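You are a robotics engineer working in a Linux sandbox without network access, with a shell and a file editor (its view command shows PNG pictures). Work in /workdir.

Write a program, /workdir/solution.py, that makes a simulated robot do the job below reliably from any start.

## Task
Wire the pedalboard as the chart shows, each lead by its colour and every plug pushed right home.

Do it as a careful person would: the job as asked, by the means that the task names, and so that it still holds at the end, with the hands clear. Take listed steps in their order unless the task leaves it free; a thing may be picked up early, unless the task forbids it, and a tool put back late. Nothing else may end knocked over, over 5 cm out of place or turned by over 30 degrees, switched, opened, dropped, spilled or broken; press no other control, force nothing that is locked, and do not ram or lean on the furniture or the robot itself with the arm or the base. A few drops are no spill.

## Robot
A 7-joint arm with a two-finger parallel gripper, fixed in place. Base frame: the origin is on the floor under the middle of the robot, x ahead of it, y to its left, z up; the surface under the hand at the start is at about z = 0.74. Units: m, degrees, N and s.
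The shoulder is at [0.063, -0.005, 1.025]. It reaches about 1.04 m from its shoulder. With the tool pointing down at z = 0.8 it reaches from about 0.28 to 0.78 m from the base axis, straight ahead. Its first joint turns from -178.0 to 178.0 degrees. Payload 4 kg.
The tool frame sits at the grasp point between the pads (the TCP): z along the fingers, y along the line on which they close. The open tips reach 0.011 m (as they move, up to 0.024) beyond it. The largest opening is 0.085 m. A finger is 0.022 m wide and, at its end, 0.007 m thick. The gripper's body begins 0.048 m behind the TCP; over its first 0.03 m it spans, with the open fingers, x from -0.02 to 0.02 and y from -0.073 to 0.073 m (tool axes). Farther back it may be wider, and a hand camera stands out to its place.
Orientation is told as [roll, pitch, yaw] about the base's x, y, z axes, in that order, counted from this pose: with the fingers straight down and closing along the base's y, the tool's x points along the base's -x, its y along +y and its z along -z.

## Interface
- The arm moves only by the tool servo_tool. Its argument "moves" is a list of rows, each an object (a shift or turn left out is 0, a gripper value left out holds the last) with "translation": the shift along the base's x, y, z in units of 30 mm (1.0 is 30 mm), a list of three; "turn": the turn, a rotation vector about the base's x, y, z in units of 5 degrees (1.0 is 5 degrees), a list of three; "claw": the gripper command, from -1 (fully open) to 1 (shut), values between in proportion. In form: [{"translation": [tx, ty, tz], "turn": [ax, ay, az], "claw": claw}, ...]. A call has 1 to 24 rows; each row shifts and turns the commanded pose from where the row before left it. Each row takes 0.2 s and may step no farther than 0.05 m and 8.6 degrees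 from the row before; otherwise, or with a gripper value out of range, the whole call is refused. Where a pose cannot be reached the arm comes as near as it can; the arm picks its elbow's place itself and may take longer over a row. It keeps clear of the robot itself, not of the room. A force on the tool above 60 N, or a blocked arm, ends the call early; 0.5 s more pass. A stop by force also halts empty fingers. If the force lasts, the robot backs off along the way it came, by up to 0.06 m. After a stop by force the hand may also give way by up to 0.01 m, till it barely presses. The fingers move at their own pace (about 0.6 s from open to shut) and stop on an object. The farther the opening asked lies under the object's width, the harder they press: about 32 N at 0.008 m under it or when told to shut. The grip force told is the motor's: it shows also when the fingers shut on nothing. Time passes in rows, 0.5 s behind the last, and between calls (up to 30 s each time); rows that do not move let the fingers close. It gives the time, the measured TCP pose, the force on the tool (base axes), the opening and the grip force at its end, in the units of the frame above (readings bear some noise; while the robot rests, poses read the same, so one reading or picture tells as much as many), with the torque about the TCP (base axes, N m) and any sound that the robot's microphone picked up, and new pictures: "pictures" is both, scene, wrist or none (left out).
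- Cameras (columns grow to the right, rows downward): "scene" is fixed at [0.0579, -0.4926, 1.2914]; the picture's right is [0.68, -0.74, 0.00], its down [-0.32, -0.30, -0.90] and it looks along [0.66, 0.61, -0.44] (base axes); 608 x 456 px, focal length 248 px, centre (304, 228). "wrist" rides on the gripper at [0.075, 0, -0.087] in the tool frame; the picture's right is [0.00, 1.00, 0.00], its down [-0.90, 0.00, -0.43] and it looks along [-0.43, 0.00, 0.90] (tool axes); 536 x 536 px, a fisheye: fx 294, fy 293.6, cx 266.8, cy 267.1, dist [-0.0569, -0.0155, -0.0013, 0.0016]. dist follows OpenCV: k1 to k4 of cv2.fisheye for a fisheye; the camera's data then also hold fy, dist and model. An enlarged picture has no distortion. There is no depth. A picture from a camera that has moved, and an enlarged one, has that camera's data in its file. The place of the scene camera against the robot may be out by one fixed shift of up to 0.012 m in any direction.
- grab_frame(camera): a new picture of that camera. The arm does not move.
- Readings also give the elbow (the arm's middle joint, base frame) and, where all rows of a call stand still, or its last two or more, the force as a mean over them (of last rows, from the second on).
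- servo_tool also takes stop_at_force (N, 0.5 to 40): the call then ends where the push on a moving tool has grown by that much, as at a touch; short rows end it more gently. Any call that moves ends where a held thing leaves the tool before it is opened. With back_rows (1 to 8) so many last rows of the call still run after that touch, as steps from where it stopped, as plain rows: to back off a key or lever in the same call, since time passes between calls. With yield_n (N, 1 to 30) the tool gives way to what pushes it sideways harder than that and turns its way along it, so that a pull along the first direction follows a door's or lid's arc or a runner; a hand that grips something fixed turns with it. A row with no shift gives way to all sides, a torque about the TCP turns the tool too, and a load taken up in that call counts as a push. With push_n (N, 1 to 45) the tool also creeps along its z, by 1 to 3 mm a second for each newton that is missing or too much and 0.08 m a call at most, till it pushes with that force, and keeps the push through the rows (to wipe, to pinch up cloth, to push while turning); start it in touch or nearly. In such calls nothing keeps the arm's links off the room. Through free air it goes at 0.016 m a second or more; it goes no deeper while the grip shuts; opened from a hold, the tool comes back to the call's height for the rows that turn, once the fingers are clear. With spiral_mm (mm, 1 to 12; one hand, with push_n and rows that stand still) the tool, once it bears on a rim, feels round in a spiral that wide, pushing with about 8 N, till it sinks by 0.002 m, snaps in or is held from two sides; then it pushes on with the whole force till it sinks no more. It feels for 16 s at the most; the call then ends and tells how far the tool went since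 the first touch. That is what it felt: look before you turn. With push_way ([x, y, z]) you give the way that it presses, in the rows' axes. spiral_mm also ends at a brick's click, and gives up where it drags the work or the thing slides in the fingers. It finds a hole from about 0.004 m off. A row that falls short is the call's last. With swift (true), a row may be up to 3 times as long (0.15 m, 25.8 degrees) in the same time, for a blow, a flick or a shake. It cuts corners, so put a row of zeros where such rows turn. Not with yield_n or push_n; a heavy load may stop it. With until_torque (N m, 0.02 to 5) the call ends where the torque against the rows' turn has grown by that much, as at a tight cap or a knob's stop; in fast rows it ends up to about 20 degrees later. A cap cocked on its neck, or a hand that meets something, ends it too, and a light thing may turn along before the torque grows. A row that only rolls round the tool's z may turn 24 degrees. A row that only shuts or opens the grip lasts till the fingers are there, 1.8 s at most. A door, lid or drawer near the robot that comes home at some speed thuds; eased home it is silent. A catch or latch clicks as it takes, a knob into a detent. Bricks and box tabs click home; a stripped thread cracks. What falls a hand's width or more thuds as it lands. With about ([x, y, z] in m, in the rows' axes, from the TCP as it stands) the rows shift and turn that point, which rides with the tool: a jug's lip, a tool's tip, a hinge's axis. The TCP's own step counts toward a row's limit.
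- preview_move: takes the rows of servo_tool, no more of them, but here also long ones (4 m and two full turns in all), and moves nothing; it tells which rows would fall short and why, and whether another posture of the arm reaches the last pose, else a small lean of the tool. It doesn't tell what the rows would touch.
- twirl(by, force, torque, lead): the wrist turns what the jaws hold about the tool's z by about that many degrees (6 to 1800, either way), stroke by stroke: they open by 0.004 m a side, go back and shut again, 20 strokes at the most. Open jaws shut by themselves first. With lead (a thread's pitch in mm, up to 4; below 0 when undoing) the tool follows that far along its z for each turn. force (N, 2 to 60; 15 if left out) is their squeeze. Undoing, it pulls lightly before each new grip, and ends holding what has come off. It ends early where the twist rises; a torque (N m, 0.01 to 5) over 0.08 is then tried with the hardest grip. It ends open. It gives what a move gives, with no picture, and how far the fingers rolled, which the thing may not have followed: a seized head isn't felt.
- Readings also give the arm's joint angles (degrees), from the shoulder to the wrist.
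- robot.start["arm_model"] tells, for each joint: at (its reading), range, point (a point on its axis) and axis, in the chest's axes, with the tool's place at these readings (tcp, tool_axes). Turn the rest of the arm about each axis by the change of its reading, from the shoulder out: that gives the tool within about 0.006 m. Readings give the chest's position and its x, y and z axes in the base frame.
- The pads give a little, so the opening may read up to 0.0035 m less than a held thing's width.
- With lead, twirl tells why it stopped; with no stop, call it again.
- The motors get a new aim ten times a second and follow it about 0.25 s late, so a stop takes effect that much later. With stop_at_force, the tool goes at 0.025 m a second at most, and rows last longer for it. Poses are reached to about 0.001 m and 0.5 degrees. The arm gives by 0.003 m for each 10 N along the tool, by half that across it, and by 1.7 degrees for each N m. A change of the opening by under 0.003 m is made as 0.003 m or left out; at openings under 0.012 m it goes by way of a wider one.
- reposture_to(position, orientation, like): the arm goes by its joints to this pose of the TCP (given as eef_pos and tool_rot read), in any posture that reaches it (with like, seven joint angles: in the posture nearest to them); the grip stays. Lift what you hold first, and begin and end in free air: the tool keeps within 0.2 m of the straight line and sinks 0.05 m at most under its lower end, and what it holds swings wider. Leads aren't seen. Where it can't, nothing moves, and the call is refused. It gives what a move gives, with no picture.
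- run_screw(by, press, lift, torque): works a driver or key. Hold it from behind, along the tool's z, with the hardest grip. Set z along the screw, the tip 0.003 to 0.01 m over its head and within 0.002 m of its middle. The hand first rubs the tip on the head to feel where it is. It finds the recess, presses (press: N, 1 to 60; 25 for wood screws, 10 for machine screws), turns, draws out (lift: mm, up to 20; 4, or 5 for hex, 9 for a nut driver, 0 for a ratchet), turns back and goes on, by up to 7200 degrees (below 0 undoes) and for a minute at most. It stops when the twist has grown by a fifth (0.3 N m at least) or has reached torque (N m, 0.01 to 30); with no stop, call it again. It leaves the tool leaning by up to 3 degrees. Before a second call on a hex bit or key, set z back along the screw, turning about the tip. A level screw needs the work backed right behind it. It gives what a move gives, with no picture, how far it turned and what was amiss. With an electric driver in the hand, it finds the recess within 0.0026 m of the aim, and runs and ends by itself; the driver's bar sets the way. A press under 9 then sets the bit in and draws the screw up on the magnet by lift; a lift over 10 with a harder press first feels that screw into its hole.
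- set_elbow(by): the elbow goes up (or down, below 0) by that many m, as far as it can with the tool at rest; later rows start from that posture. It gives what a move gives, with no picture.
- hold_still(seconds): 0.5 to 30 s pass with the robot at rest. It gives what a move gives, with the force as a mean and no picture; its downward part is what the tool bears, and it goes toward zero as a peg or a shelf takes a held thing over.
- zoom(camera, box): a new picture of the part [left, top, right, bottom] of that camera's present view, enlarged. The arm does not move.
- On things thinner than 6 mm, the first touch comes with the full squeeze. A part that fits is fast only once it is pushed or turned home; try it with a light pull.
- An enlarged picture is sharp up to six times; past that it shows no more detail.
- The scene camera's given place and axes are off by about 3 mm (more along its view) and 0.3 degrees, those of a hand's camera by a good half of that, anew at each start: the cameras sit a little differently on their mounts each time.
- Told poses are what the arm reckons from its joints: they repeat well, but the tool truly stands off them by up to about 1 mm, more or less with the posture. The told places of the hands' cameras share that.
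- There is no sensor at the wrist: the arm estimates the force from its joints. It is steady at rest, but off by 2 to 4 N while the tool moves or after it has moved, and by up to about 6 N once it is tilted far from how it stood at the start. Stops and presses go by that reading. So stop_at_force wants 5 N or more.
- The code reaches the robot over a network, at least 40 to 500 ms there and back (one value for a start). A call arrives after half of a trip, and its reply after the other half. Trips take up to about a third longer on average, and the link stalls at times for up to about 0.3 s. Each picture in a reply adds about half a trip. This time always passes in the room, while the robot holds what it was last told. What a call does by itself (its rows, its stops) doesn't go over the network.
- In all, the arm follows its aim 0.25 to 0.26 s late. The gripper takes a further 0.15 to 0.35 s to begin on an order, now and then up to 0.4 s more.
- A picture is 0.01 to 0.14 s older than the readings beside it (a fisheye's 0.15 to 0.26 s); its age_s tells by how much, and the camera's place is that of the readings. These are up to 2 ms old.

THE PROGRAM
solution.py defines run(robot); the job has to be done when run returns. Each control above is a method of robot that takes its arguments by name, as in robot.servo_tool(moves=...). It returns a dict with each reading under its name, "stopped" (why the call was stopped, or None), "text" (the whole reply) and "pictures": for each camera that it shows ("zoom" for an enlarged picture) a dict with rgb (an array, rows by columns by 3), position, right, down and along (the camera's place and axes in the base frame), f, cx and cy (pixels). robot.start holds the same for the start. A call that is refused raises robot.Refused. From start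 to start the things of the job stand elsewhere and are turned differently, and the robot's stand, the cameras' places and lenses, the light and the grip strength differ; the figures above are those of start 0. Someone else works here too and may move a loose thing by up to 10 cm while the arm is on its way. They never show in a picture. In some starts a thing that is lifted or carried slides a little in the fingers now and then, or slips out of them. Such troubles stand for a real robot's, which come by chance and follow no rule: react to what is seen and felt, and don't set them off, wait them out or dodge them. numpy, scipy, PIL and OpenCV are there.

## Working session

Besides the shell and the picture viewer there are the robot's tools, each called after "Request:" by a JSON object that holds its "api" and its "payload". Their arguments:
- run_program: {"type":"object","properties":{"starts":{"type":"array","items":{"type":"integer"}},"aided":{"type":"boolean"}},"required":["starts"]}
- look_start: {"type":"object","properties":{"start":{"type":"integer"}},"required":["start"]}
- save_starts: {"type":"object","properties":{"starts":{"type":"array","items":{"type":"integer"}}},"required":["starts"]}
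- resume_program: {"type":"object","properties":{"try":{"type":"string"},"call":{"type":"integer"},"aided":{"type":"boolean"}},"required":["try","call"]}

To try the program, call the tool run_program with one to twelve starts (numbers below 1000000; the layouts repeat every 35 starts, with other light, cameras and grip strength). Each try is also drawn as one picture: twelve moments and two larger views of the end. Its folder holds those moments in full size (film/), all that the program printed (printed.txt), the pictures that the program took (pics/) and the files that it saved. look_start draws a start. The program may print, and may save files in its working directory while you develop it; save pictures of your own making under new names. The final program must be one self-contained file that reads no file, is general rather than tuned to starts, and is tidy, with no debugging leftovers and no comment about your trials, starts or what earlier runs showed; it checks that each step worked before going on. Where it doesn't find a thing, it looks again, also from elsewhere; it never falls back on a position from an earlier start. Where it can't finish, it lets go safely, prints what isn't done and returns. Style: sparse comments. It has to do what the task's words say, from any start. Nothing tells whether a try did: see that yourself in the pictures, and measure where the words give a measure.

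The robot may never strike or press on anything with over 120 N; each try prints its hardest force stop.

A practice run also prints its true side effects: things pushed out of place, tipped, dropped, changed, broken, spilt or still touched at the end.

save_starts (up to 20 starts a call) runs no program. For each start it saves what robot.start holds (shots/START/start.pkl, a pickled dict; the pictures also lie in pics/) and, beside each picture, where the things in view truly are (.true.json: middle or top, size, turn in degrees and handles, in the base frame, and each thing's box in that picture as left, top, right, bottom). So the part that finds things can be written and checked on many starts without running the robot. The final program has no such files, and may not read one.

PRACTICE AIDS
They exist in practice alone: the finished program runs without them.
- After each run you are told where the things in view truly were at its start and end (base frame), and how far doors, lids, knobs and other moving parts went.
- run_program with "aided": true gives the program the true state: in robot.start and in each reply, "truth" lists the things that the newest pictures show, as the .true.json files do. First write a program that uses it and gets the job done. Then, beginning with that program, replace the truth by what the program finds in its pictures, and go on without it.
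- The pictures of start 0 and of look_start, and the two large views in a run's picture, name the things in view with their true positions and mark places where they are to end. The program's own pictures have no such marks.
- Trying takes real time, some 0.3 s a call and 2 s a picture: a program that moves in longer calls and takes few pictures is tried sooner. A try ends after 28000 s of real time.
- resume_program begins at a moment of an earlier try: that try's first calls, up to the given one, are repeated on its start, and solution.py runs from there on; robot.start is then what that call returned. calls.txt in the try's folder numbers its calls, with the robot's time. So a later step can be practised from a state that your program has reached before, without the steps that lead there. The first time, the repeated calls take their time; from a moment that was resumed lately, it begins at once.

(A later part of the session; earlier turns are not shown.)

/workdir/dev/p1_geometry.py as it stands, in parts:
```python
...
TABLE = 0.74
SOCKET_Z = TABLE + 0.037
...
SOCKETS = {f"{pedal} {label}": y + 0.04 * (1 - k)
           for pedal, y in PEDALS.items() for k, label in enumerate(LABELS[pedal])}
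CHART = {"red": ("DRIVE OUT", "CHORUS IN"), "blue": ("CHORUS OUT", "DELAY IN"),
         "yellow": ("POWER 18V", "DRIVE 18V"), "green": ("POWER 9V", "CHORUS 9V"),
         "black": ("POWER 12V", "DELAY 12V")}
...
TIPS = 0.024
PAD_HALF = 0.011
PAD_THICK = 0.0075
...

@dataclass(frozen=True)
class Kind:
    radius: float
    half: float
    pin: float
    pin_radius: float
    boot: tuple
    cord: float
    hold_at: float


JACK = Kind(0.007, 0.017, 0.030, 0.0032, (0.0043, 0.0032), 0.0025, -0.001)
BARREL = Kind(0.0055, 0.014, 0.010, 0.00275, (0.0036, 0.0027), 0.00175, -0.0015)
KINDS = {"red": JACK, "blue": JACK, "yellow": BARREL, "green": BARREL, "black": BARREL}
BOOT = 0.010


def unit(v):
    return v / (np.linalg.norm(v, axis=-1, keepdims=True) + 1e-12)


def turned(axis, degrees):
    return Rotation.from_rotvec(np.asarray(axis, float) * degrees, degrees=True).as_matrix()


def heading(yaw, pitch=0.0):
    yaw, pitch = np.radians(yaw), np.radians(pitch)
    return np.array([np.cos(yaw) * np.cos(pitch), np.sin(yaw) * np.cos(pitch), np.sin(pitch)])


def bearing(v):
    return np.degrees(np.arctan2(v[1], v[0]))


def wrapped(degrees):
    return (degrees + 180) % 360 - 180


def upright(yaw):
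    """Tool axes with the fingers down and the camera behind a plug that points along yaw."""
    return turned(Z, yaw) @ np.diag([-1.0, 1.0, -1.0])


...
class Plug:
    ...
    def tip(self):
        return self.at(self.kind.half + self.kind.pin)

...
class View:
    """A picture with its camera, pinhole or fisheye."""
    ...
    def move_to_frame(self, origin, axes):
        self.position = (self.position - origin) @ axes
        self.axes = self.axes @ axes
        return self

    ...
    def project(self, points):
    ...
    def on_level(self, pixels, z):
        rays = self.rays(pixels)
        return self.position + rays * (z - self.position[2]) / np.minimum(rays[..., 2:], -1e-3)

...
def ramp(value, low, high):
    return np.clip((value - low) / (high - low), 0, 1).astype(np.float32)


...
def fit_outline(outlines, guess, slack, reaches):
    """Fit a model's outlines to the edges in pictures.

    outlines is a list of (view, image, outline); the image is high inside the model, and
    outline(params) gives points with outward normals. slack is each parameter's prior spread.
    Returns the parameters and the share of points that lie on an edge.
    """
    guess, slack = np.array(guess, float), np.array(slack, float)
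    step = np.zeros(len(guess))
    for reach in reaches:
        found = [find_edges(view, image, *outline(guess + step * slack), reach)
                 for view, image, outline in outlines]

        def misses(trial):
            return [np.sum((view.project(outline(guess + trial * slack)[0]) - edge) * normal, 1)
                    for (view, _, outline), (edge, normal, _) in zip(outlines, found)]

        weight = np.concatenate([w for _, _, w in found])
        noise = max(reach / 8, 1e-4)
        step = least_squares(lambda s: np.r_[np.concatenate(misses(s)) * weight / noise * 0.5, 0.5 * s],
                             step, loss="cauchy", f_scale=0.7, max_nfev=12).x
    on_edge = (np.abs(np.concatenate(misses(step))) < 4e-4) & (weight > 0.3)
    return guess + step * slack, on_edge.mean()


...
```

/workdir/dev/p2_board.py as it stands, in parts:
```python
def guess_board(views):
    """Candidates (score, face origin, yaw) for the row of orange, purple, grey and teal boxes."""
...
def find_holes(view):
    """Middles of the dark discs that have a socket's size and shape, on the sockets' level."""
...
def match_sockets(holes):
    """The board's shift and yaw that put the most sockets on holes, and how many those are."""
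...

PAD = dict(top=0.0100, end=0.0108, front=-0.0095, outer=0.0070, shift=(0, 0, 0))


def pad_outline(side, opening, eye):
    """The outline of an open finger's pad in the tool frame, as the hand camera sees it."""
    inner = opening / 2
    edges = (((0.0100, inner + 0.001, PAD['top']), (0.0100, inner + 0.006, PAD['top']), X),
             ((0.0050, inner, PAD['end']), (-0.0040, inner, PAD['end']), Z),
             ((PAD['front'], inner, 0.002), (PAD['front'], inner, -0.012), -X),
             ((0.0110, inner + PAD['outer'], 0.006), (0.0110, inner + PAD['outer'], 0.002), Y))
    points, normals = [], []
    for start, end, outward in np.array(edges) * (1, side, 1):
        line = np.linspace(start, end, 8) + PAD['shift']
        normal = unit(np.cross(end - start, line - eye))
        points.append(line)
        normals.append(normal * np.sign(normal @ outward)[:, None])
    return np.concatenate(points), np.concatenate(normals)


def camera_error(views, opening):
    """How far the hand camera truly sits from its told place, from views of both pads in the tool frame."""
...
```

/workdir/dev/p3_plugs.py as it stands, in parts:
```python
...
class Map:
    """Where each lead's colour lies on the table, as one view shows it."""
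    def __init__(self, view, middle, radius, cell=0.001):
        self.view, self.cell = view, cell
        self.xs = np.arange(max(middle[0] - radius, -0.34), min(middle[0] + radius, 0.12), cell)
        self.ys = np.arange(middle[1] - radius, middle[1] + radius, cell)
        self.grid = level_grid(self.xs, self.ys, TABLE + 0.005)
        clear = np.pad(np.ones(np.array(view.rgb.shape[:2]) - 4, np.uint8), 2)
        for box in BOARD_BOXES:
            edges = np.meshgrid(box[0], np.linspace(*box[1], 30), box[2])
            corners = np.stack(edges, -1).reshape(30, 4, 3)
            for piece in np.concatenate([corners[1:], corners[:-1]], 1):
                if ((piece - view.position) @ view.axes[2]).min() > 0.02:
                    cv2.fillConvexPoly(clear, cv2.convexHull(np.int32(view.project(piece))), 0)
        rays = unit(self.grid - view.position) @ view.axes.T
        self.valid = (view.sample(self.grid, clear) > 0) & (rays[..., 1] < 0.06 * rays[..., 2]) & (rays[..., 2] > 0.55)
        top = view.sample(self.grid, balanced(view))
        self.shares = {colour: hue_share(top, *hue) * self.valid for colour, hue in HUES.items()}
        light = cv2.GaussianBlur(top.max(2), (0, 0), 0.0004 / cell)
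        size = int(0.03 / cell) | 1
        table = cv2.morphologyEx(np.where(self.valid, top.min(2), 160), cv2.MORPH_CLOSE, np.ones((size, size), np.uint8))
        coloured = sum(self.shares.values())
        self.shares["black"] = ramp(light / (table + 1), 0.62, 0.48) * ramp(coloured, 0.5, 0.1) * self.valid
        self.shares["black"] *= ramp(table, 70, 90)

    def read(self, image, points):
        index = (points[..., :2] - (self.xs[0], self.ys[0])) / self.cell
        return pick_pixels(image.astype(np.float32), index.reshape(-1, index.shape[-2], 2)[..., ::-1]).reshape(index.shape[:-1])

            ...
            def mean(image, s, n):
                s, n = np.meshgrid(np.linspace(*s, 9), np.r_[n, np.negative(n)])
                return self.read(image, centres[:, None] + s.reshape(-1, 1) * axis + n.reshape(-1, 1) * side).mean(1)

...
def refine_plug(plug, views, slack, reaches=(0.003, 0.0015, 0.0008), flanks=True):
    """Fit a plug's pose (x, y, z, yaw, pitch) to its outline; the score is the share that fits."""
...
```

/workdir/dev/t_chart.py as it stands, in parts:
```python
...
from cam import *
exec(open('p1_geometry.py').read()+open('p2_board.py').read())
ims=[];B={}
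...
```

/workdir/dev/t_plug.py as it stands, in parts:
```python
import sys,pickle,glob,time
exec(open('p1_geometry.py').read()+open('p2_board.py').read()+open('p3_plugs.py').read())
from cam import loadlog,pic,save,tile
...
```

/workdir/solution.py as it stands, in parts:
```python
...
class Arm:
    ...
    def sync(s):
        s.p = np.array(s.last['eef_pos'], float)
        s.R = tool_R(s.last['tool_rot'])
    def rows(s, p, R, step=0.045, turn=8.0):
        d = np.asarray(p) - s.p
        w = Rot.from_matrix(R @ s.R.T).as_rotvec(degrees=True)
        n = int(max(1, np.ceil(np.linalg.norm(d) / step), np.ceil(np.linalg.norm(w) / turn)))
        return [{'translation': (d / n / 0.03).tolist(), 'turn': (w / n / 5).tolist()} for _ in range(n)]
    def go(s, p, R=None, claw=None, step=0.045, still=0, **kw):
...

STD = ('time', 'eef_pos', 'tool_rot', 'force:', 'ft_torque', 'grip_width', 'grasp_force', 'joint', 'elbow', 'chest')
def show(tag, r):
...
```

```bash
cd /workdir/dev; python3 - <<'E'
s=open('p2_board.py').read()
s=s.replace("""PAD = dict(top=0.0100, end=0.0108, front=-0.0095, outer=0.0070, shift=(0, 0, 0))


""","")
s=s.replace("PAD['top']","0.0100").replace("PAD['end']","0.0108").replace("PAD['front']","-0.0095").replace("PAD['outer']","0.0070").replace(" + PAD['shift']","")
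open('p2_board.py','w').write(s)
s=open('p1_geometry.py').read()
a=s.index('def upright');b=s.index('@dataclass\nclass Plug')
s=s[:a]+'''@dataclass
class Pose:
    """The tool: with no roll or pitch its fingers point down and its camera looks on along yaw."""
    position: np.ndarray
    yaw: float
    roll: float = 0.0
    pitch: float = 0.0

    @property
    def axes(self):
        angles = self.yaw, self.roll, -self.pitch
        return Rotation.from_euler("ZXY", angles, degrees=True).as_matrix() * (-1, 1, -1)

    def shifted(self, by):
        return replace(self, position=self.position + by)

    def place(self, point):
        return self.position + self.axes @ point

    def local(self, points):
        return (points - self.position) @ self.axes

    def putting(self, point, at):
        """This orientation, placed so that a point of the tool's frame lies at a given place."""
        return replace(self, position=at - self.axes @ point)


'''+s[b:]
open('p1_geometry.py','w').write(s)
E
cat > p4_arm.py <<'E'


UPPER_ARM, FOREARM, HAND = 0.421, 0.3145, 0.31
REACH = 0.705
LEANS = sorted(((roll, pitch) for roll in range(-24, 25, 3) for pitch in range(-30, 31, 3)),
               key=lambda lean: np.hypot(2 * lean[0], lean[1]))


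class Setback(Exception):
    """A step did not work; the job goes on from a fresh look."""


class Arm:
    """The arm and its hand camera, in the board's frame."""

    def __init__(self, robot):
        self.robot, self.reply = robot, robot.start
        self.origin, self.frame = np.zeros(3), np.eye(3)
        self.lens = View(robot.start["pictures"]["wrist"]).move_to_frame(self.pose.position, self.pose.axes)
        self.camera_shift = np.zeros(3)
        self.heard = ""

    def move_frame(self, shift, yaw):
        self.origin, self.frame = self.origin + self.frame @ shift, self.frame @ turned(Z, yaw)

    @property
    def shoulder(self):
        place = np.add(self.reply["chest position"], self.robot.start["arm_model"]["point"][1])
        return (place - self.origin) @ self.frame

    @property
    def pose(self):
        """The measured pose; its yaw counts on past half a turn as the last joint does."""
        position = (self.reply["eef_pos"] - self.origin) @ self.frame
        turn = self.frame.T @ Rotation.from_euler("xyz", self.reply["tool_rot"], degrees=True).as_matrix()
        yaw, roll, pitch = Rotation.from_matrix(turn).as_euler("ZXY", degrees=True)
        near = bearing(position - self.shoulder) + self.reply["joint angles"][6] + 180 * (not self.flipped)
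        return Pose(position, near + wrapped(yaw - near), roll, -pitch)

    @property
    def flipped(self):
        return self.reply["joint angles"][5] < 0

    @property
    def width(self):
        return self.reply["grip_width"]

    def middle_yaw(self, position):
        """The yaw that leaves the last joint in the middle of its range at this place."""
        now = self.pose
        swing = bearing(position - self.shoulder) - bearing(now.position - self.shoulder)
        return now.yaw - self.reply["joint angles"][6] + swing

    def easy_yaw(self, position, yaw):
        middle = self.middle_yaw(position)
        return middle + wrapped(yaw - middle)

    def reaches(self, pose):
        """Whether the arm is neither stretched out, folded up nor straight at the wrist in this pose."""
        fingers = pose.axes[:, 2]
        wrist = pose.position - HAND * fingers - self.shoulder
        length = np.linalg.norm(wrist)
        if not 0.27 < length < REACH:
            return False
        forearm = np.arcsin(wrist[2] / length) - np.arccos(
            (length ** 2 + FOREARM ** 2 - UPPER_ARM ** 2) / (2 * length * FOREARM))
        hand = np.arctan2(fingers[2], fingers @ unit(wrist * (1, 1, 0)))
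        return 14 < np.degrees(forearm - hand) < 108

    def leaning(self, at, yaw, point=np.zeros(3), pitch=None):
        """The most upright pose in reach that puts a point of the tool at a place, or None."""
        leans = LEANS if pitch is None else [(roll, pitch) for roll, level in LEANS if level == 0]
        poses = (Pose(at, yaw, *lean).putting(point, at) for lean in leans)
        return next((pose for pose in poses if self.reaches(pose)), None)

    def rows(self, start, end, step):
        ends = np.array([[*pose.position, pose.yaw, pose.roll, pose.pitch] for pose in (start, end)])
        change = ends[1] - ends[0]
        count = int(max(np.linalg.norm(change[:3]) / step, np.linalg.norm(change[3:]) / 7)) + 1
        axes = [self.frame @ Pose(p[:3], *p[3:]).axes for p in np.linspace(*ends, count + 1)]
        return [{"translation": (self.frame @ change[:3] / count / 0.03).tolist(),
                 "turn": (Rotation.from_matrix(b @ a.T).as_rotvec(degrees=True) / 5).tolist()}
                for a, b in zip(axes, axes[1:])]

    def servo(self, rows, **limits):
        """Run the rows; False if something ended them early."""
        for first in range(0, len(rows), 24):
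            self.reply = self.robot.servo_tool(moves=rows[first:first + 24], **limits)
            self.heard += " ".join(re.findall(r"heard:.*", self.reply["text"]))
            if self.reply["stopped"] or "out of reach" in self.reply["text"]:
                return False
        return True

    def move(self, *poses, step=0.045, opening=None):
        """Go through free air from pose to pose."""
        if any(pose is None for pose in poses):
            raise Setback("a place is out of reach")
        rows = []
        for start, end in zip((self.pose, *poses), poses):
            rows += self.rows(start, end, step) + [{}]
        if opening is not None:
            rows[0]["claw"] = 1 - 2 * opening / 0.085
        if not self.servo(rows):
            raise Setback(self.reply["stopped"] or "a place is out of reach")

    def settle(self, pose):
        """Correct what is left of a move's error."""
        for _ in range(3):
            now = self.pose
            turn = Rotation.from_matrix(pose.axes @ now.axes.T).magnitude()
            if np.linalg.norm(pose.position - now.position) < 0.0005 and np.degrees(turn) < 0.5:
                return
            self.move(pose, step=0.01)

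    def feel(self, by, force, step):
        """Shift the tool in short rows; True if it met that much force."""
        now = self.pose
        return not self.servo(self.rows(now, now.shifted(by), step), stop_at_force=force)

    def grip(self, opening):
        self.servo([{"claw": 1 - 2 * opening / 0.085}])

    def flip_wrist(self, pose):
        """Take the posture whose last joint can turn far to both sides of the board's direction."""
        for back in (0.0, 0.05, 0.1, 0.15):
            at = self.origin + self.frame @ (pose.position - back * unit((pose.position - self.shoulder) * (1, 1, 0)))
            yaw = bearing(self.frame[:, 0]) + pose.yaw
            azimuth = bearing(at - self.origin - self.frame @ self.shoulder)
            for side in (-1, 1):
                like = [azimuth + 15 * side, 25, 30 * side, 95, 160 * side, -65, wrapped(yaw - azimuth + 20 * side)]
                try:
                    self.reply = self.robot.reposture_to(position=at.tolist(), orientation=[0, 0, yaw], like=like)
                except self.robot.Refused:
                    continue
                if self.flipped:
                    return
        raise Setback("the wrist could not be turned over")

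    def view(self, picture):
        view = View(picture).move_to_frame(self.origin, self.frame)
        view.position = view.position + self.pose.axes @ self.camera_shift
        return view

    def look(self):
        return self.view(self.robot.grab_frame(camera="wrist")["pictures"]["wrist"])

    def zoom(self, points):
        """An enlarged picture that holds these points."""
        pixels = self.lens.project(self.pose.local(points) - self.camera_shift)
        size = np.array(self.lens.rgb.shape[1::-1])
        half = np.clip(np.ptp(pixels, axis=0).max() / 2, size.min() / 12, size.min() / 4)
        middle = np.clip((pixels.min(0) + pixels.max(0)) / 2, half, size - half)
        box = [int(edge) for edge in np.r_[middle - half, middle + half]]
        return self.view(self.robot.zoom(camera="wrist", box=box)["pictures"]["zoom"])
E
cat > p5_job.py <<'E'


CAMERA = np.array([0.075, 0.0, -0.087])
SURVEY_Z = TABLE + 0.317
HOVER_Z = TABLE + 0.22
CARRY_Z = TABLE + 0.07
PLAY = 0.009
ORDER = ("black", "red", "yellow", "green", "blue")


def box(middle, *halves):
    return middle + np.stack(np.meshgrid(*[(-half, half) for half in halves]), -1).reshape(-1, 3)


def socket_place(name):
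    return np.array([0.0, SOCKETS[name], SOCKET_Z])


def calibrate(arm):
    """Find the hand camera's true place from how it sees the open pads."""
    pose = arm.pose
    views = [arm.zoom(pose.position + box(np.array([0.0, side * 0.046, 0.0]), 0.012, 0.012, 0.012) @ pose.axes.T)
             .move_to_frame(pose.position, pose.axes) for side in (-1, 1)]
    shift, share = camera_error(views, arm.width)
    log("calibrate", shift * 1000, share)  #DBG
    if share > 0.5:
        arm.camera_shift = arm.camera_shift + shift
    return share > 0.5


def survey(arm, y, x=-0.16):
    """Bring the camera high over this part of the table."""
    at = np.array([x, y, SURVEY_Z])
    arm.move(arm.leaning(at, arm.easy_yaw(at, 0), CAMERA))


def find_board(arm):
    _, origin, yaw = guess_board([View(picture) for picture in arm.robot.start["pictures"].values()])
    arm.move_frame(origin, yaw)
    arm.flip_wrist(Pose(np.array([-0.22, 0, 0.98]), 0))
    arm.move(arm.pose)
    calibrate(arm)
    holes = []
    for side in (-1, 1):
        survey(arm, 0.14 * side)
        for y in (0.07 * side, 0.21 * side):
            holes += find_holes(arm.zoom(box(np.array([0, y, SOCKET_Z]), 0.02, 0.075, 0.02)))
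    count, shift, yaw = match_sockets(holes)
    arm.move_frame(shift, yaw)
    log("board", count, shift, yaw)  #DBG
    DEV["frame"](arm.origin, arm.frame)  #DBG
    if count < 6:
        raise Setback("the sockets were not found")


@dataclass
class Held:
    """A plug in the fingers: its centre in the tool's frame, and the tool's pitch that makes it level."""
    colour: str
    centre: np.ndarray
    pitch: float

    @classmethod
    def of(cls, plug, pose):
        return cls(plug.colour, pose.local(plug.centre), pose.pitch - plug.pitch)

    def plug(self, pose):
        axis = replace(pose, pitch=pose.pitch - self.pitch).axes @ -X
        return Plug(self.colour, pose.place(self.centre), bearing(axis), np.degrees(np.arcsin(axis[2])))


def grasp_pose(point, yaw, roll, pitch, opening):
    """The pose whose pads close on a point, with their lowest corner just off the table."""
    pose = Pose(point, yaw, roll, pitch)
    corners = box(TIPS * Z, PAD_HALF - 0.002, opening / 2 + PAD_THICK - 0.002, 0) @ pose.axes.T
    height = TABLE + 0.0015 - corners[:, 2].min()
    return pose.shifted(pose.axes[:, 2] * (height - point[2]) / pose.axes[2, 2])


def crowding(table, point, yaw, radius):
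    """Square millimetres of other things where the fingers would come down round this point."""
    lefts = np.arange(radius + 0.0025, radius + PLAY / 2 + PAD_THICK + 0.001, 0.001)
    along, left = np.meshgrid(np.arange(-0.012, 0.0121, 0.001), np.r_[lefts, -lefts])
    places = point + along[..., None] * heading(yaw) + left[..., None] * heading(yaw + 90)
    return table.read(table.taken, places).sum()


class Job:
    def __init__(self, arm):
        self.arm = arm
        self.filled = set()
        self.last_seen = {}

    def loose(self, table, colour):
        """The plugs of this colour that are not in a socket."""
        seated = [table.view.project(socket_place(name) - 0.017 * X) for name in self.filled]
        seated = [table.view.on_level(pixel, TABLE + 0.005) for pixel in seated]
        return [plug for plug in table.plugs(colour)
                if all(np.linalg.norm(plug.centre - place) > 0.02 for place in seated)]

    def find(self, colour, count):
        """Look from ever more places till so many loose plugs of this colour are seen."""
        found = []
        for y in (self.last_seen.get(colour, 0.14), -0.16, 0.16, 0.0, -0.3, 0.3):
            survey(self.arm, y)
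            table = Map(self.arm.look(), (-0.14, y), 0.28)
            for other in CHART:
                plugs = [plug for plug in self.loose(table, other) if plug.score > 0.55]
                if plugs:
                    self.last_seen[other] = np.clip(np.mean([plug.centre[1] for plug in plugs[:2]]), -0.3, 0.3)
                if other == colour:
                    found = plugs[:count] if len(plugs) >= len(found) else found
                for plug in plugs:  #DBG
                    logplug("  survey", plug, round(crowding(table, plug.centre, plug.yaw, plug.kind.radius)))  #DBG
            if len(found) >= count:
                break
        if not found:
            raise Setback(f"no loose {colour} plug was found")
        return found

    def examine(self, plug):
        """Look straight down on the plug; returns it, measured, with a map of what lies round it."""
        arm = self.arm
        for _ in range(3):
            at = np.r_[plug.centre[:2], HOVER_Z]
            arm.move(arm.leaning(at, arm.easy_yaw(at, plug.yaw), CAMERA), opening=2 * plug.kind.radius + PLAY)
            view = arm.zoom(plug.centre + box(0, 0.065, 0.065, 0) @ turned(Z, plug.yaw).T)
            table = Map(view, plug.centre, 0.06, 0.0005)
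            plugs = [p for p in self.loose(table, plug.colour) if p.score > 0.55]
            if not plugs:
                break
            seen = min(plugs, key=lambda p: np.linalg.norm(p.centre - plug.centre))
            seen = refine_plug(seen, [view], [0.003, 0.003, 1e-4, 5, 0.1])
            logplug("hover", seen, round(crowding(table, seen.centre, seen.yaw, seen.kind.radius)))  #DBG
            if np.linalg.norm(seen.centre - plug.centre) < 0.02 and abs(wrapped(seen.yaw - plug.yaw)) < 30:
                return seen, table
            plug = seen
        raise Setback(f"the {plug.colour} plug is not where it was seen")

    def plan_grasp(self, plug, socket):
        """The most upright grasp that is in reach, here and at the socket."""
        arm, kind = self.arm, plug.kind
        yaw = arm.easy_yaw(plug.centre, plug.yaw)
        for roll, pitch in LEANS:
            pose = grasp_pose(plug.at(kind.hold_at), yaw, roll, pitch, 2 * kind.radius + PLAY)
            if arm.reaches(pose) and arm.reaches(pose.shifted(0.07 * Z)):
                home = arm.leaning(socket_place(socket) + 0.01 * X, 0, pose.local(plug.centre), pitch)
                if home and abs(home.roll) <= 9:
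                    return pose
        raise Setback(f"the {plug.colour} plug is out of reach")

    def pick(self, plug, socket):
        arm, kind = self.arm, plug.kind
        pose = self.plan_grasp(plug, socket)
        above = pose.shifted(-0.04 * pose.axes[:, 2])
        arm.move(above.shifted((arm.pose.position[2] - above.position[2]) * Z), above, step=0.03)
        view = arm.zoom(box(plug.centre, 0.04, 0.04, 0))
        seen = refine_plug(plug, [view], [0.002, 0.002, 1e-4, 3, 0.1])
        logplug("close", seen)  #DBG
        if seen.score < 0.5:
            raise Setback(f"the {plug.colour} plug has moved")
        pose = grasp_pose(seen.at(kind.hold_at), pose.yaw + wrapped(seen.yaw - pose.yaw), pose.roll, pose.pitch,
                          2 * kind.radius + PLAY)
        arm.move(pose.shifted(-0.02 * pose.axes[:, 2]), step=0.01)
        arm.settle(pose.shifted(-0.02 * pose.axes[:, 2]))
        arm.feel(pose.position - arm.pose.position, 8, 0.004)
        log("down", (arm.pose.position - pose.position) * 1000)  #DBG
        if arm.pose.position[2] - pose.position[2] > 0.004:
            raise Setback(f"the fingers could not get down beside the {plug.colour} plug")
        held = Held.of(seen, arm.pose)
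        held.centre[1] = 0
        arm.grip(0)
        if abs(arm.width - 2 * kind.radius) > 0.0012:
            raise Setback(f"the fingers did not close on the {plug.colour} plug alone")
        return held

    def aim(self, held, tip):
        """The pose that holds the plug level, pointing at the board, with its tip at this place."""
        kind = KINDS[held.colour]
        home = self.arm.leaning(tip * (0, 1, 1) + 0.01 * X, 0, held.centre, held.pitch)
        if home is None:
            raise Setback("the socket is out of reach")
        return home.putting(held.centre, tip - (kind.half + kind.pin) * X)

    def carry(self, held, end):
        now = self.arm.pose
        up = now.shifted((CARRY_Z - now.place(held.centre)[2]) * Z)
        over = end.shifted((CARRY_Z - end.place(held.centre)[2]) * Z)
        self.arm.move(up, over, end, step=0.02)

    def plug_in(self, held, socket):
        arm, kind, hole = self.arm, KINDS[held.colour], socket_place(socket)
        self.carry(held, self.aim(held, hole - 0.02 * X))
        expected = held.plug(arm.pose)
        view = arm.zoom(np.r_[box(expected.centre, kind.half + 0.012, 0.012, 0.006), box(hole, 0, 0.012, 0.012)])
        seen = refine_plug(expected, [view], [0.001, 0.0005, 0.001, 1, 2], flanks=False)
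        logplug("expect", expected)  #DBG
        logplug("in hand", seen)  #DBG
        holes = [h for h in find_holes(view) if np.linalg.norm(h - hole) < 0.005]
        log("hole", [(h - hole) * 1000 for h in holes])  #DBG
        if holes:
            hole = holes[0]
        if seen.score > 0.5:
            held = Held.of(seen, arm.pose)
        for offset in ((0, 0), (0, 2.5), (0, -2.5), (2.5, 0), (-2.5, 0), (0, 5), (0, -5)):
            start = self.aim(held, hole + np.r_[-4, offset] / 1000)
            arm.move(start, step=0.01)
            arm.settle(start)
            arm.heard = ""
            stopped = arm.feel(0.013 * X, 9, 0.002)
            log("probe", offset, stopped, (held.plug(arm.pose).tip - hole) * 1000)  #DBG
            if held.plug(arm.pose).tip[0] - hole[0] > 0.003:
                break
        else:
            raise Setback(f"the {held.colour} plug did not enter {socket}")
        for force in (28, 36):
            arm.feel((kind.pin + 0.035) * X, force, 0.004)
            log("push", force, (held.plug(arm.pose).tip - hole - kind.pin * X) * 1000, arm.heard)  #DBG
            if "snap" in arm.heard:
                break
        arm.grip(2 * kind.radius + PLAY)
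        arm.move(arm.pose.shifted(-0.06 * arm.pose.axes[:, 2]), step=0.02)
        if "snap" not in arm.heard:
            raise Setback(f"the {held.colour} plug did not snap home in {socket}")
        self.filled.add(socket)

    def let_go(self):
        """Lay down what the fingers hold and bring the hand up."""
        arm = self.arm
        if arm.reply["grasp_force"] > 10 and arm.width > 0.002:
            now = arm.pose
            arm.move(now.shifted(min(0, -0.09 - now.position[0]) * X), step=0.02)
            arm.feel((TABLE + TIPS + 0.003 - arm.pose.position[2]) * Z, 8, 0.005)
        arm.grip(0.024)
        now = arm.pose
        arm.move(now.shifted(max(0, TABLE + 0.12 - now.position[2]) * Z), step=0.02)

    def step(self, colour):
        sockets = [name for name in CHART[colour] if name not in self.filled]
        plugs = self.find(colour, len(sockets))
        middle = np.mean([plug.centre[1] for plug in plugs])
        socket = max(sockets, key=lambda name: abs(SOCKETS[name] - middle))
        plug = min(plugs, key=lambda p: abs(p.centre[1] - SOCKETS[socket]))
        log("STEP", colour, socket)  #DBG
        plug, table = self.examine(plug)
        self.plug_in(self.pick(plug, socket), socket)
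        side = np.sign(middle - SOCKETS[socket])
        self.last_seen[colour] = SOCKETS[socket] + side * min(0.28, abs(middle - SOCKETS[socket]) + 0.03)

    def wire(self):
        for colour in ORDER:
            for _ in range(4):
                if self.filled.issuperset(CHART[colour]):
                    break
                try:
                    self.step(colour)
                except Setback as setback:
                    print(setback)
                    log("SETBACK", setback)  #DBG
                    self.let_go()


def run(robot):
    robot = DEV["wrap"](robot)  #DBG
    arm = Arm(robot)
    find_board(arm)
    job = Job(arm)
    job.wire()
    survey(arm, 0)
    arm.look()  #DBG
    print("Not done:", sorted({name for names in CHART.values() for name in names} - job.filled))
E
cat > p9_dev.py <<'E'


import pickle as _pickle, time as _time
np.set_printoptions(precision=2, suppress=True, linewidth=200)
_LOG = open("log.txt", "w")
_S = dict(origin=np.zeros(3), frame=np.eye(3), truth=[], n=0, t=0)
_STD = ('time', 'eef_pos', 'tool_rot', 'force:', 'ft_torque', 'grip_width', 'grasp_force', 'joint', 'elbow', 'chest', 'mean f')


def log(*a):
    print("%3d %6.1f" % (_S["n"], _S["t"]), *[round(float(x), 2) if isinstance(x, (float, np.floating)) else x for x in a], file=_LOG, flush=True)


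def true_plugs(truth):
    yaw0 = bearing(_S["frame"][:, 0])
    out = []
    for t in truth:
        if "plug" in t["name"]:
            p = Plug(t["name"].split()[0], (np.array(t["centre"]) - _S["origin"]) @ _S["frame"], wrapped(t.get("yaw", 0) + 90 - yaw0), 90 - t.get("tilt", 90))
            p.centre = p.at(-0.010 if "jack" in t["name"] else 0)
            out.append(p)
    return out


def logplug(tag, p, *more):
    T = [q for q in true_plugs(_S["truth"]) if q.colour == p.colour]
    err = ""
    if T:
        q = min(T, key=lambda q: np.linalg.norm(q.centre - p.centre))
        err = "err %s yaw %.1f truepitch %.0f" % (np.round((p.centre - q.centre) * 1000, 1), wrapped(p.yaw - q.yaw), q.pitch)
    log(tag, p.colour, np.round(p.centre * 1000, 1), "yaw %.1f pitch %.1f score %.2f" % (p.yaw, p.pitch, p.score), *more, err)


class _Logged:
    def __init__(s, robot):
        s._r, s.start, s.Refused = robot, robot.start, robot.Refused
        s._f = open("log.pkl", "wb")
        s._keep("start", {}, robot.start)

    def _keep(s, name, kw, r):
        d = dict(r)
        d["pictures"] = {k: {a: b for a, b in p.items() if a != "rgb"} for k, p in r.get("pictures", {}).items()}
        _pickle.dump((name, kw, d), s._f); s._f.flush()

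    def __getattr__(s, name):
        def call(**kw):
            try:
                r = getattr(s._r, name)(**kw)
            except s.Refused as e:
                _pickle.dump((name, kw, str(e)), s._f)
                log("   !refused", name, e)
                raise
            _S["n"] += 1
            _S["t"] = r.get("time", _S["t"])
            if r.get("pictures"):
                _S["truth"] = r.get("truth", [])
            s._keep(name, kw, r)
            if "eef_pos" in r:
                extra = [l[:170] for l in r["text"].split("\n") if l and not l.startswith(_STD)]
                log("      .", name[:5], len(kw.get("moves", [])), kw.get("stop_at_force", ""), np.round((r["eef_pos"] - _S["origin"]) @ _S["frame"] * 1000, 1), r["tool_rot"],
                    "F", np.round(np.array(r["force"]) @ _S["frame"], 1), "w", r["grip_width"], "j", [int(r["joint angles"][k]) for k in (2, 4, 5, 6)], extra or "")
            return r
        return call


def _frame(origin, frame):
    _S["origin"], _S["frame"] = origin, frame
    _pickle.dump((origin, frame), open("frame.pkl", "wb"))


DEV = dict(wrap=_Logged, frame=_frame)
E
cat > build.py <<'E'
import sys,glob
src=''.join(open(f).read() for f in sorted(glob.glob('/workdir/dev/p[1-8]_*.py')))
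if 'final' in sys.argv:
    src=''.join(l for l in src.splitlines(True) if '#DBG' not in l)
else:
    src+=open('/workdir/dev/p9_dev.py').read()
compile(src,'solution.py','exec')
open('/workdir/solution.py','w').write(src)
print(len(src.splitlines()),'lines')
E
python3 - <<'E'
s=open('p3_plugs.py').read()
s=s.replace("""        self.shares["black"] *= ramp(table, 70, 90)
""","""        self.shares["black"] *= ramp(table, 70, 90)
        self.taken = np.max([*self.shares.values(), ~self.valid], 0)
""")
open('p3_plugs.py','w').write(s)
E
sed -i '/^CAMERA_BACK/d' p1_geometry.py
python3 build.py
```

```text
972 lines
```

Request:
{"api": "run_program", "payload": {"starts": [0,16], "aided": true}}

```text
start 0: the program ran to its end; ended at 682 s after 377 calls; force stops 0; side effects: none; picture: runs/009_start0/film.png
truly, at the start (base frame, m): red patch lead middle [0.295, 0.131, 0.744]; red jack plug middle [0.394, 0.148, 0.747], turned -99.0 degrees; red jack plug middle [0.384, 0.085, 0.747], turned -99.0 degrees; blue patch lead middle [0.302, 0.358, 0.743]; blue jack plug middle [0.391, 0.431, 0.747], turned -67.0 degrees; blue jack plug middle [0.416, 0.372, 0.747], turned -67.0 degrees; yellow power lead middle [0.378, 0.028, 0.742]; yellow power plug middle [0.475, 0.089, 0.745], turned -74.0 degrees; yellow power plug middle [0.493, 0.028, 0.745], turned -74.0 degrees; green power lead middle [0.384, -0.13, 0.743]; green power plug middle [0.48, -0.145, 0.745], turned -118.0 degrees; green power plug middle [0.451, -0.202, 0.745], turned -118.0 degrees; black power lead middle [0.389, 0.286, 0.743]; black power plug middle [0.481, 0.298, 0.745], turned -103.0 degrees; black power plug middle [0.467, 0.235, 0.745], turned -103.0 degrees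; wiring chart middle [0.785, 0.155, 0.873], turned -94.0 degrees
truly, at the end (base frame, m): red patch lead middle [0.45, 0.29, 0.77]; red jack plug middle [0.545, 0.32, 0.777], turned -90.0 degrees; red jack plug middle [0.545, 0.26, 0.777], turned -90.0 degrees; blue patch lead middle [0.448, 0.08, 0.767]; blue jack plug middle [0.545, 0.18, 0.777], turned -90.0 degrees; blue jack plug middle [0.545, -0.02, 0.777], turned -90.0 degrees; yellow power lead middle [0.448, 0.241, 0.758]; yellow power plug middle [0.538, 0.36, 0.777], turned -90.0 degrees; yellow power plug middle [0.538, 0.12, 0.776], turned -90.0 degrees; green power lead middle [0.453, 0.144, 0.759]; green power plug middle [0.538, 0.22, 0.777], turned -89.0 degrees; green power plug middle [0.537, 0.08, 0.776], turned -90.0 degrees; black power lead middle [0.47, 0.023, 0.767]; black power plug middle [0.538, 0.04, 0.777], turned -90.0 degrees; black power plug middle [0.538, -0.059, 0.777], turned -92.0 degrees; wiring chart middle [0.785, 0.155, 0.873], turned -94.0 degrees
the black plug did not enter DELAY 12V
the black plug is not where it was seen
the yellow plug did not enter DRIVE 18V
the yellow plug did not enter POWER 18V
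Not done: []

start 16: the program ran to its end; ended at 508 s after 338 calls; force stops 0; side effects: none; picture: runs/009_start16/film.png
truly, at the start (base frame, m): red patch lead middle [0.288, 0.363, 0.744]; red jack plug middle [0.333, 0.453, 0.747], turned -46.0 degrees; red jack plug middle [0.378, 0.407, 0.747], turned -45.0 degrees; blue patch lead middle [-0.006, 0.605, 0.745]; blue jack plug middle [0.028, 0.717, 0.747], turned -32.0 degrees; blue jack plug middle [0.082, 0.677, 0.747], turned -34.0 degrees; yellow power lead middle [0.184, 0.466, 0.742]; yellow power plug middle [0.259, 0.553, 0.745], turned -57.0 degrees; yellow power plug middle [0.294, 0.499, 0.745], turned -57.0 degrees; green power lead middle [0.543, 0.209, 0.743]; green power plug middle [0.528, 0.305, 0.745], turned -10.0 degrees; green power plug middle [0.591, 0.294, 0.745], turned -10.0 degrees; black power lead middle [0.081, 0.601, 0.743]; black power plug middle [0.142, 0.668, 0.745], turned -65.0 degrees; black power plug middle [0.176, 0.613, 0.745], turned -63.0 degrees
truly, at the end (base frame, m): red patch lead middle [0.184, 0.594, 0.77]; red jack plug middle [0.23, 0.682, 0.777], turned -45.0 degrees; red jack plug middle [0.272, 0.64, 0.777], turned -45.0 degrees; blue patch lead middle [0.331, 0.445, 0.766]; blue jack plug middle [0.329, 0.583, 0.777], turned -45.0 degrees; blue jack plug middle [0.47, 0.442, 0.777], turned -45.0 degrees; yellow power lead middle [0.287, 0.419, 0.742]; yellow power plug middle [0.311, 0.529, 0.745], turned -31.0 degrees; yellow power plug middle [0.324, 0.517, 0.745], turned -3.0 degrees; green power lead middle [0.302, 0.49, 0.76]; green power plug middle [0.295, 0.606, 0.777], turned -44.0 degrees; green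 power plug middle [0.39, 0.504, 0.775], turned -48.0 degrees; black power lead middle [0.388, 0.404, 0.766]; black power plug middle [0.422, 0.479, 0.777], turned -46.0 degrees; black power plug middle [0.493, 0.409, 0.777], turned -46.0 degrees; wiring chart middle [0.497, 0.757, 0.873], turned -44.0 degrees
the fingers could not get down beside the yellow plug
the fingers could not get down beside the yellow plug
the fingers could not get down beside the yellow plug
the fingers could not get down beside the yellow plug
the green plug did not enter POWER 9V
the green plug did not snap home in POWER 9V
the green plug did not snap home in POWER 9V
Not done: ['DRIVE 18V', 'POWER 18V', 'POWER 9V']
```

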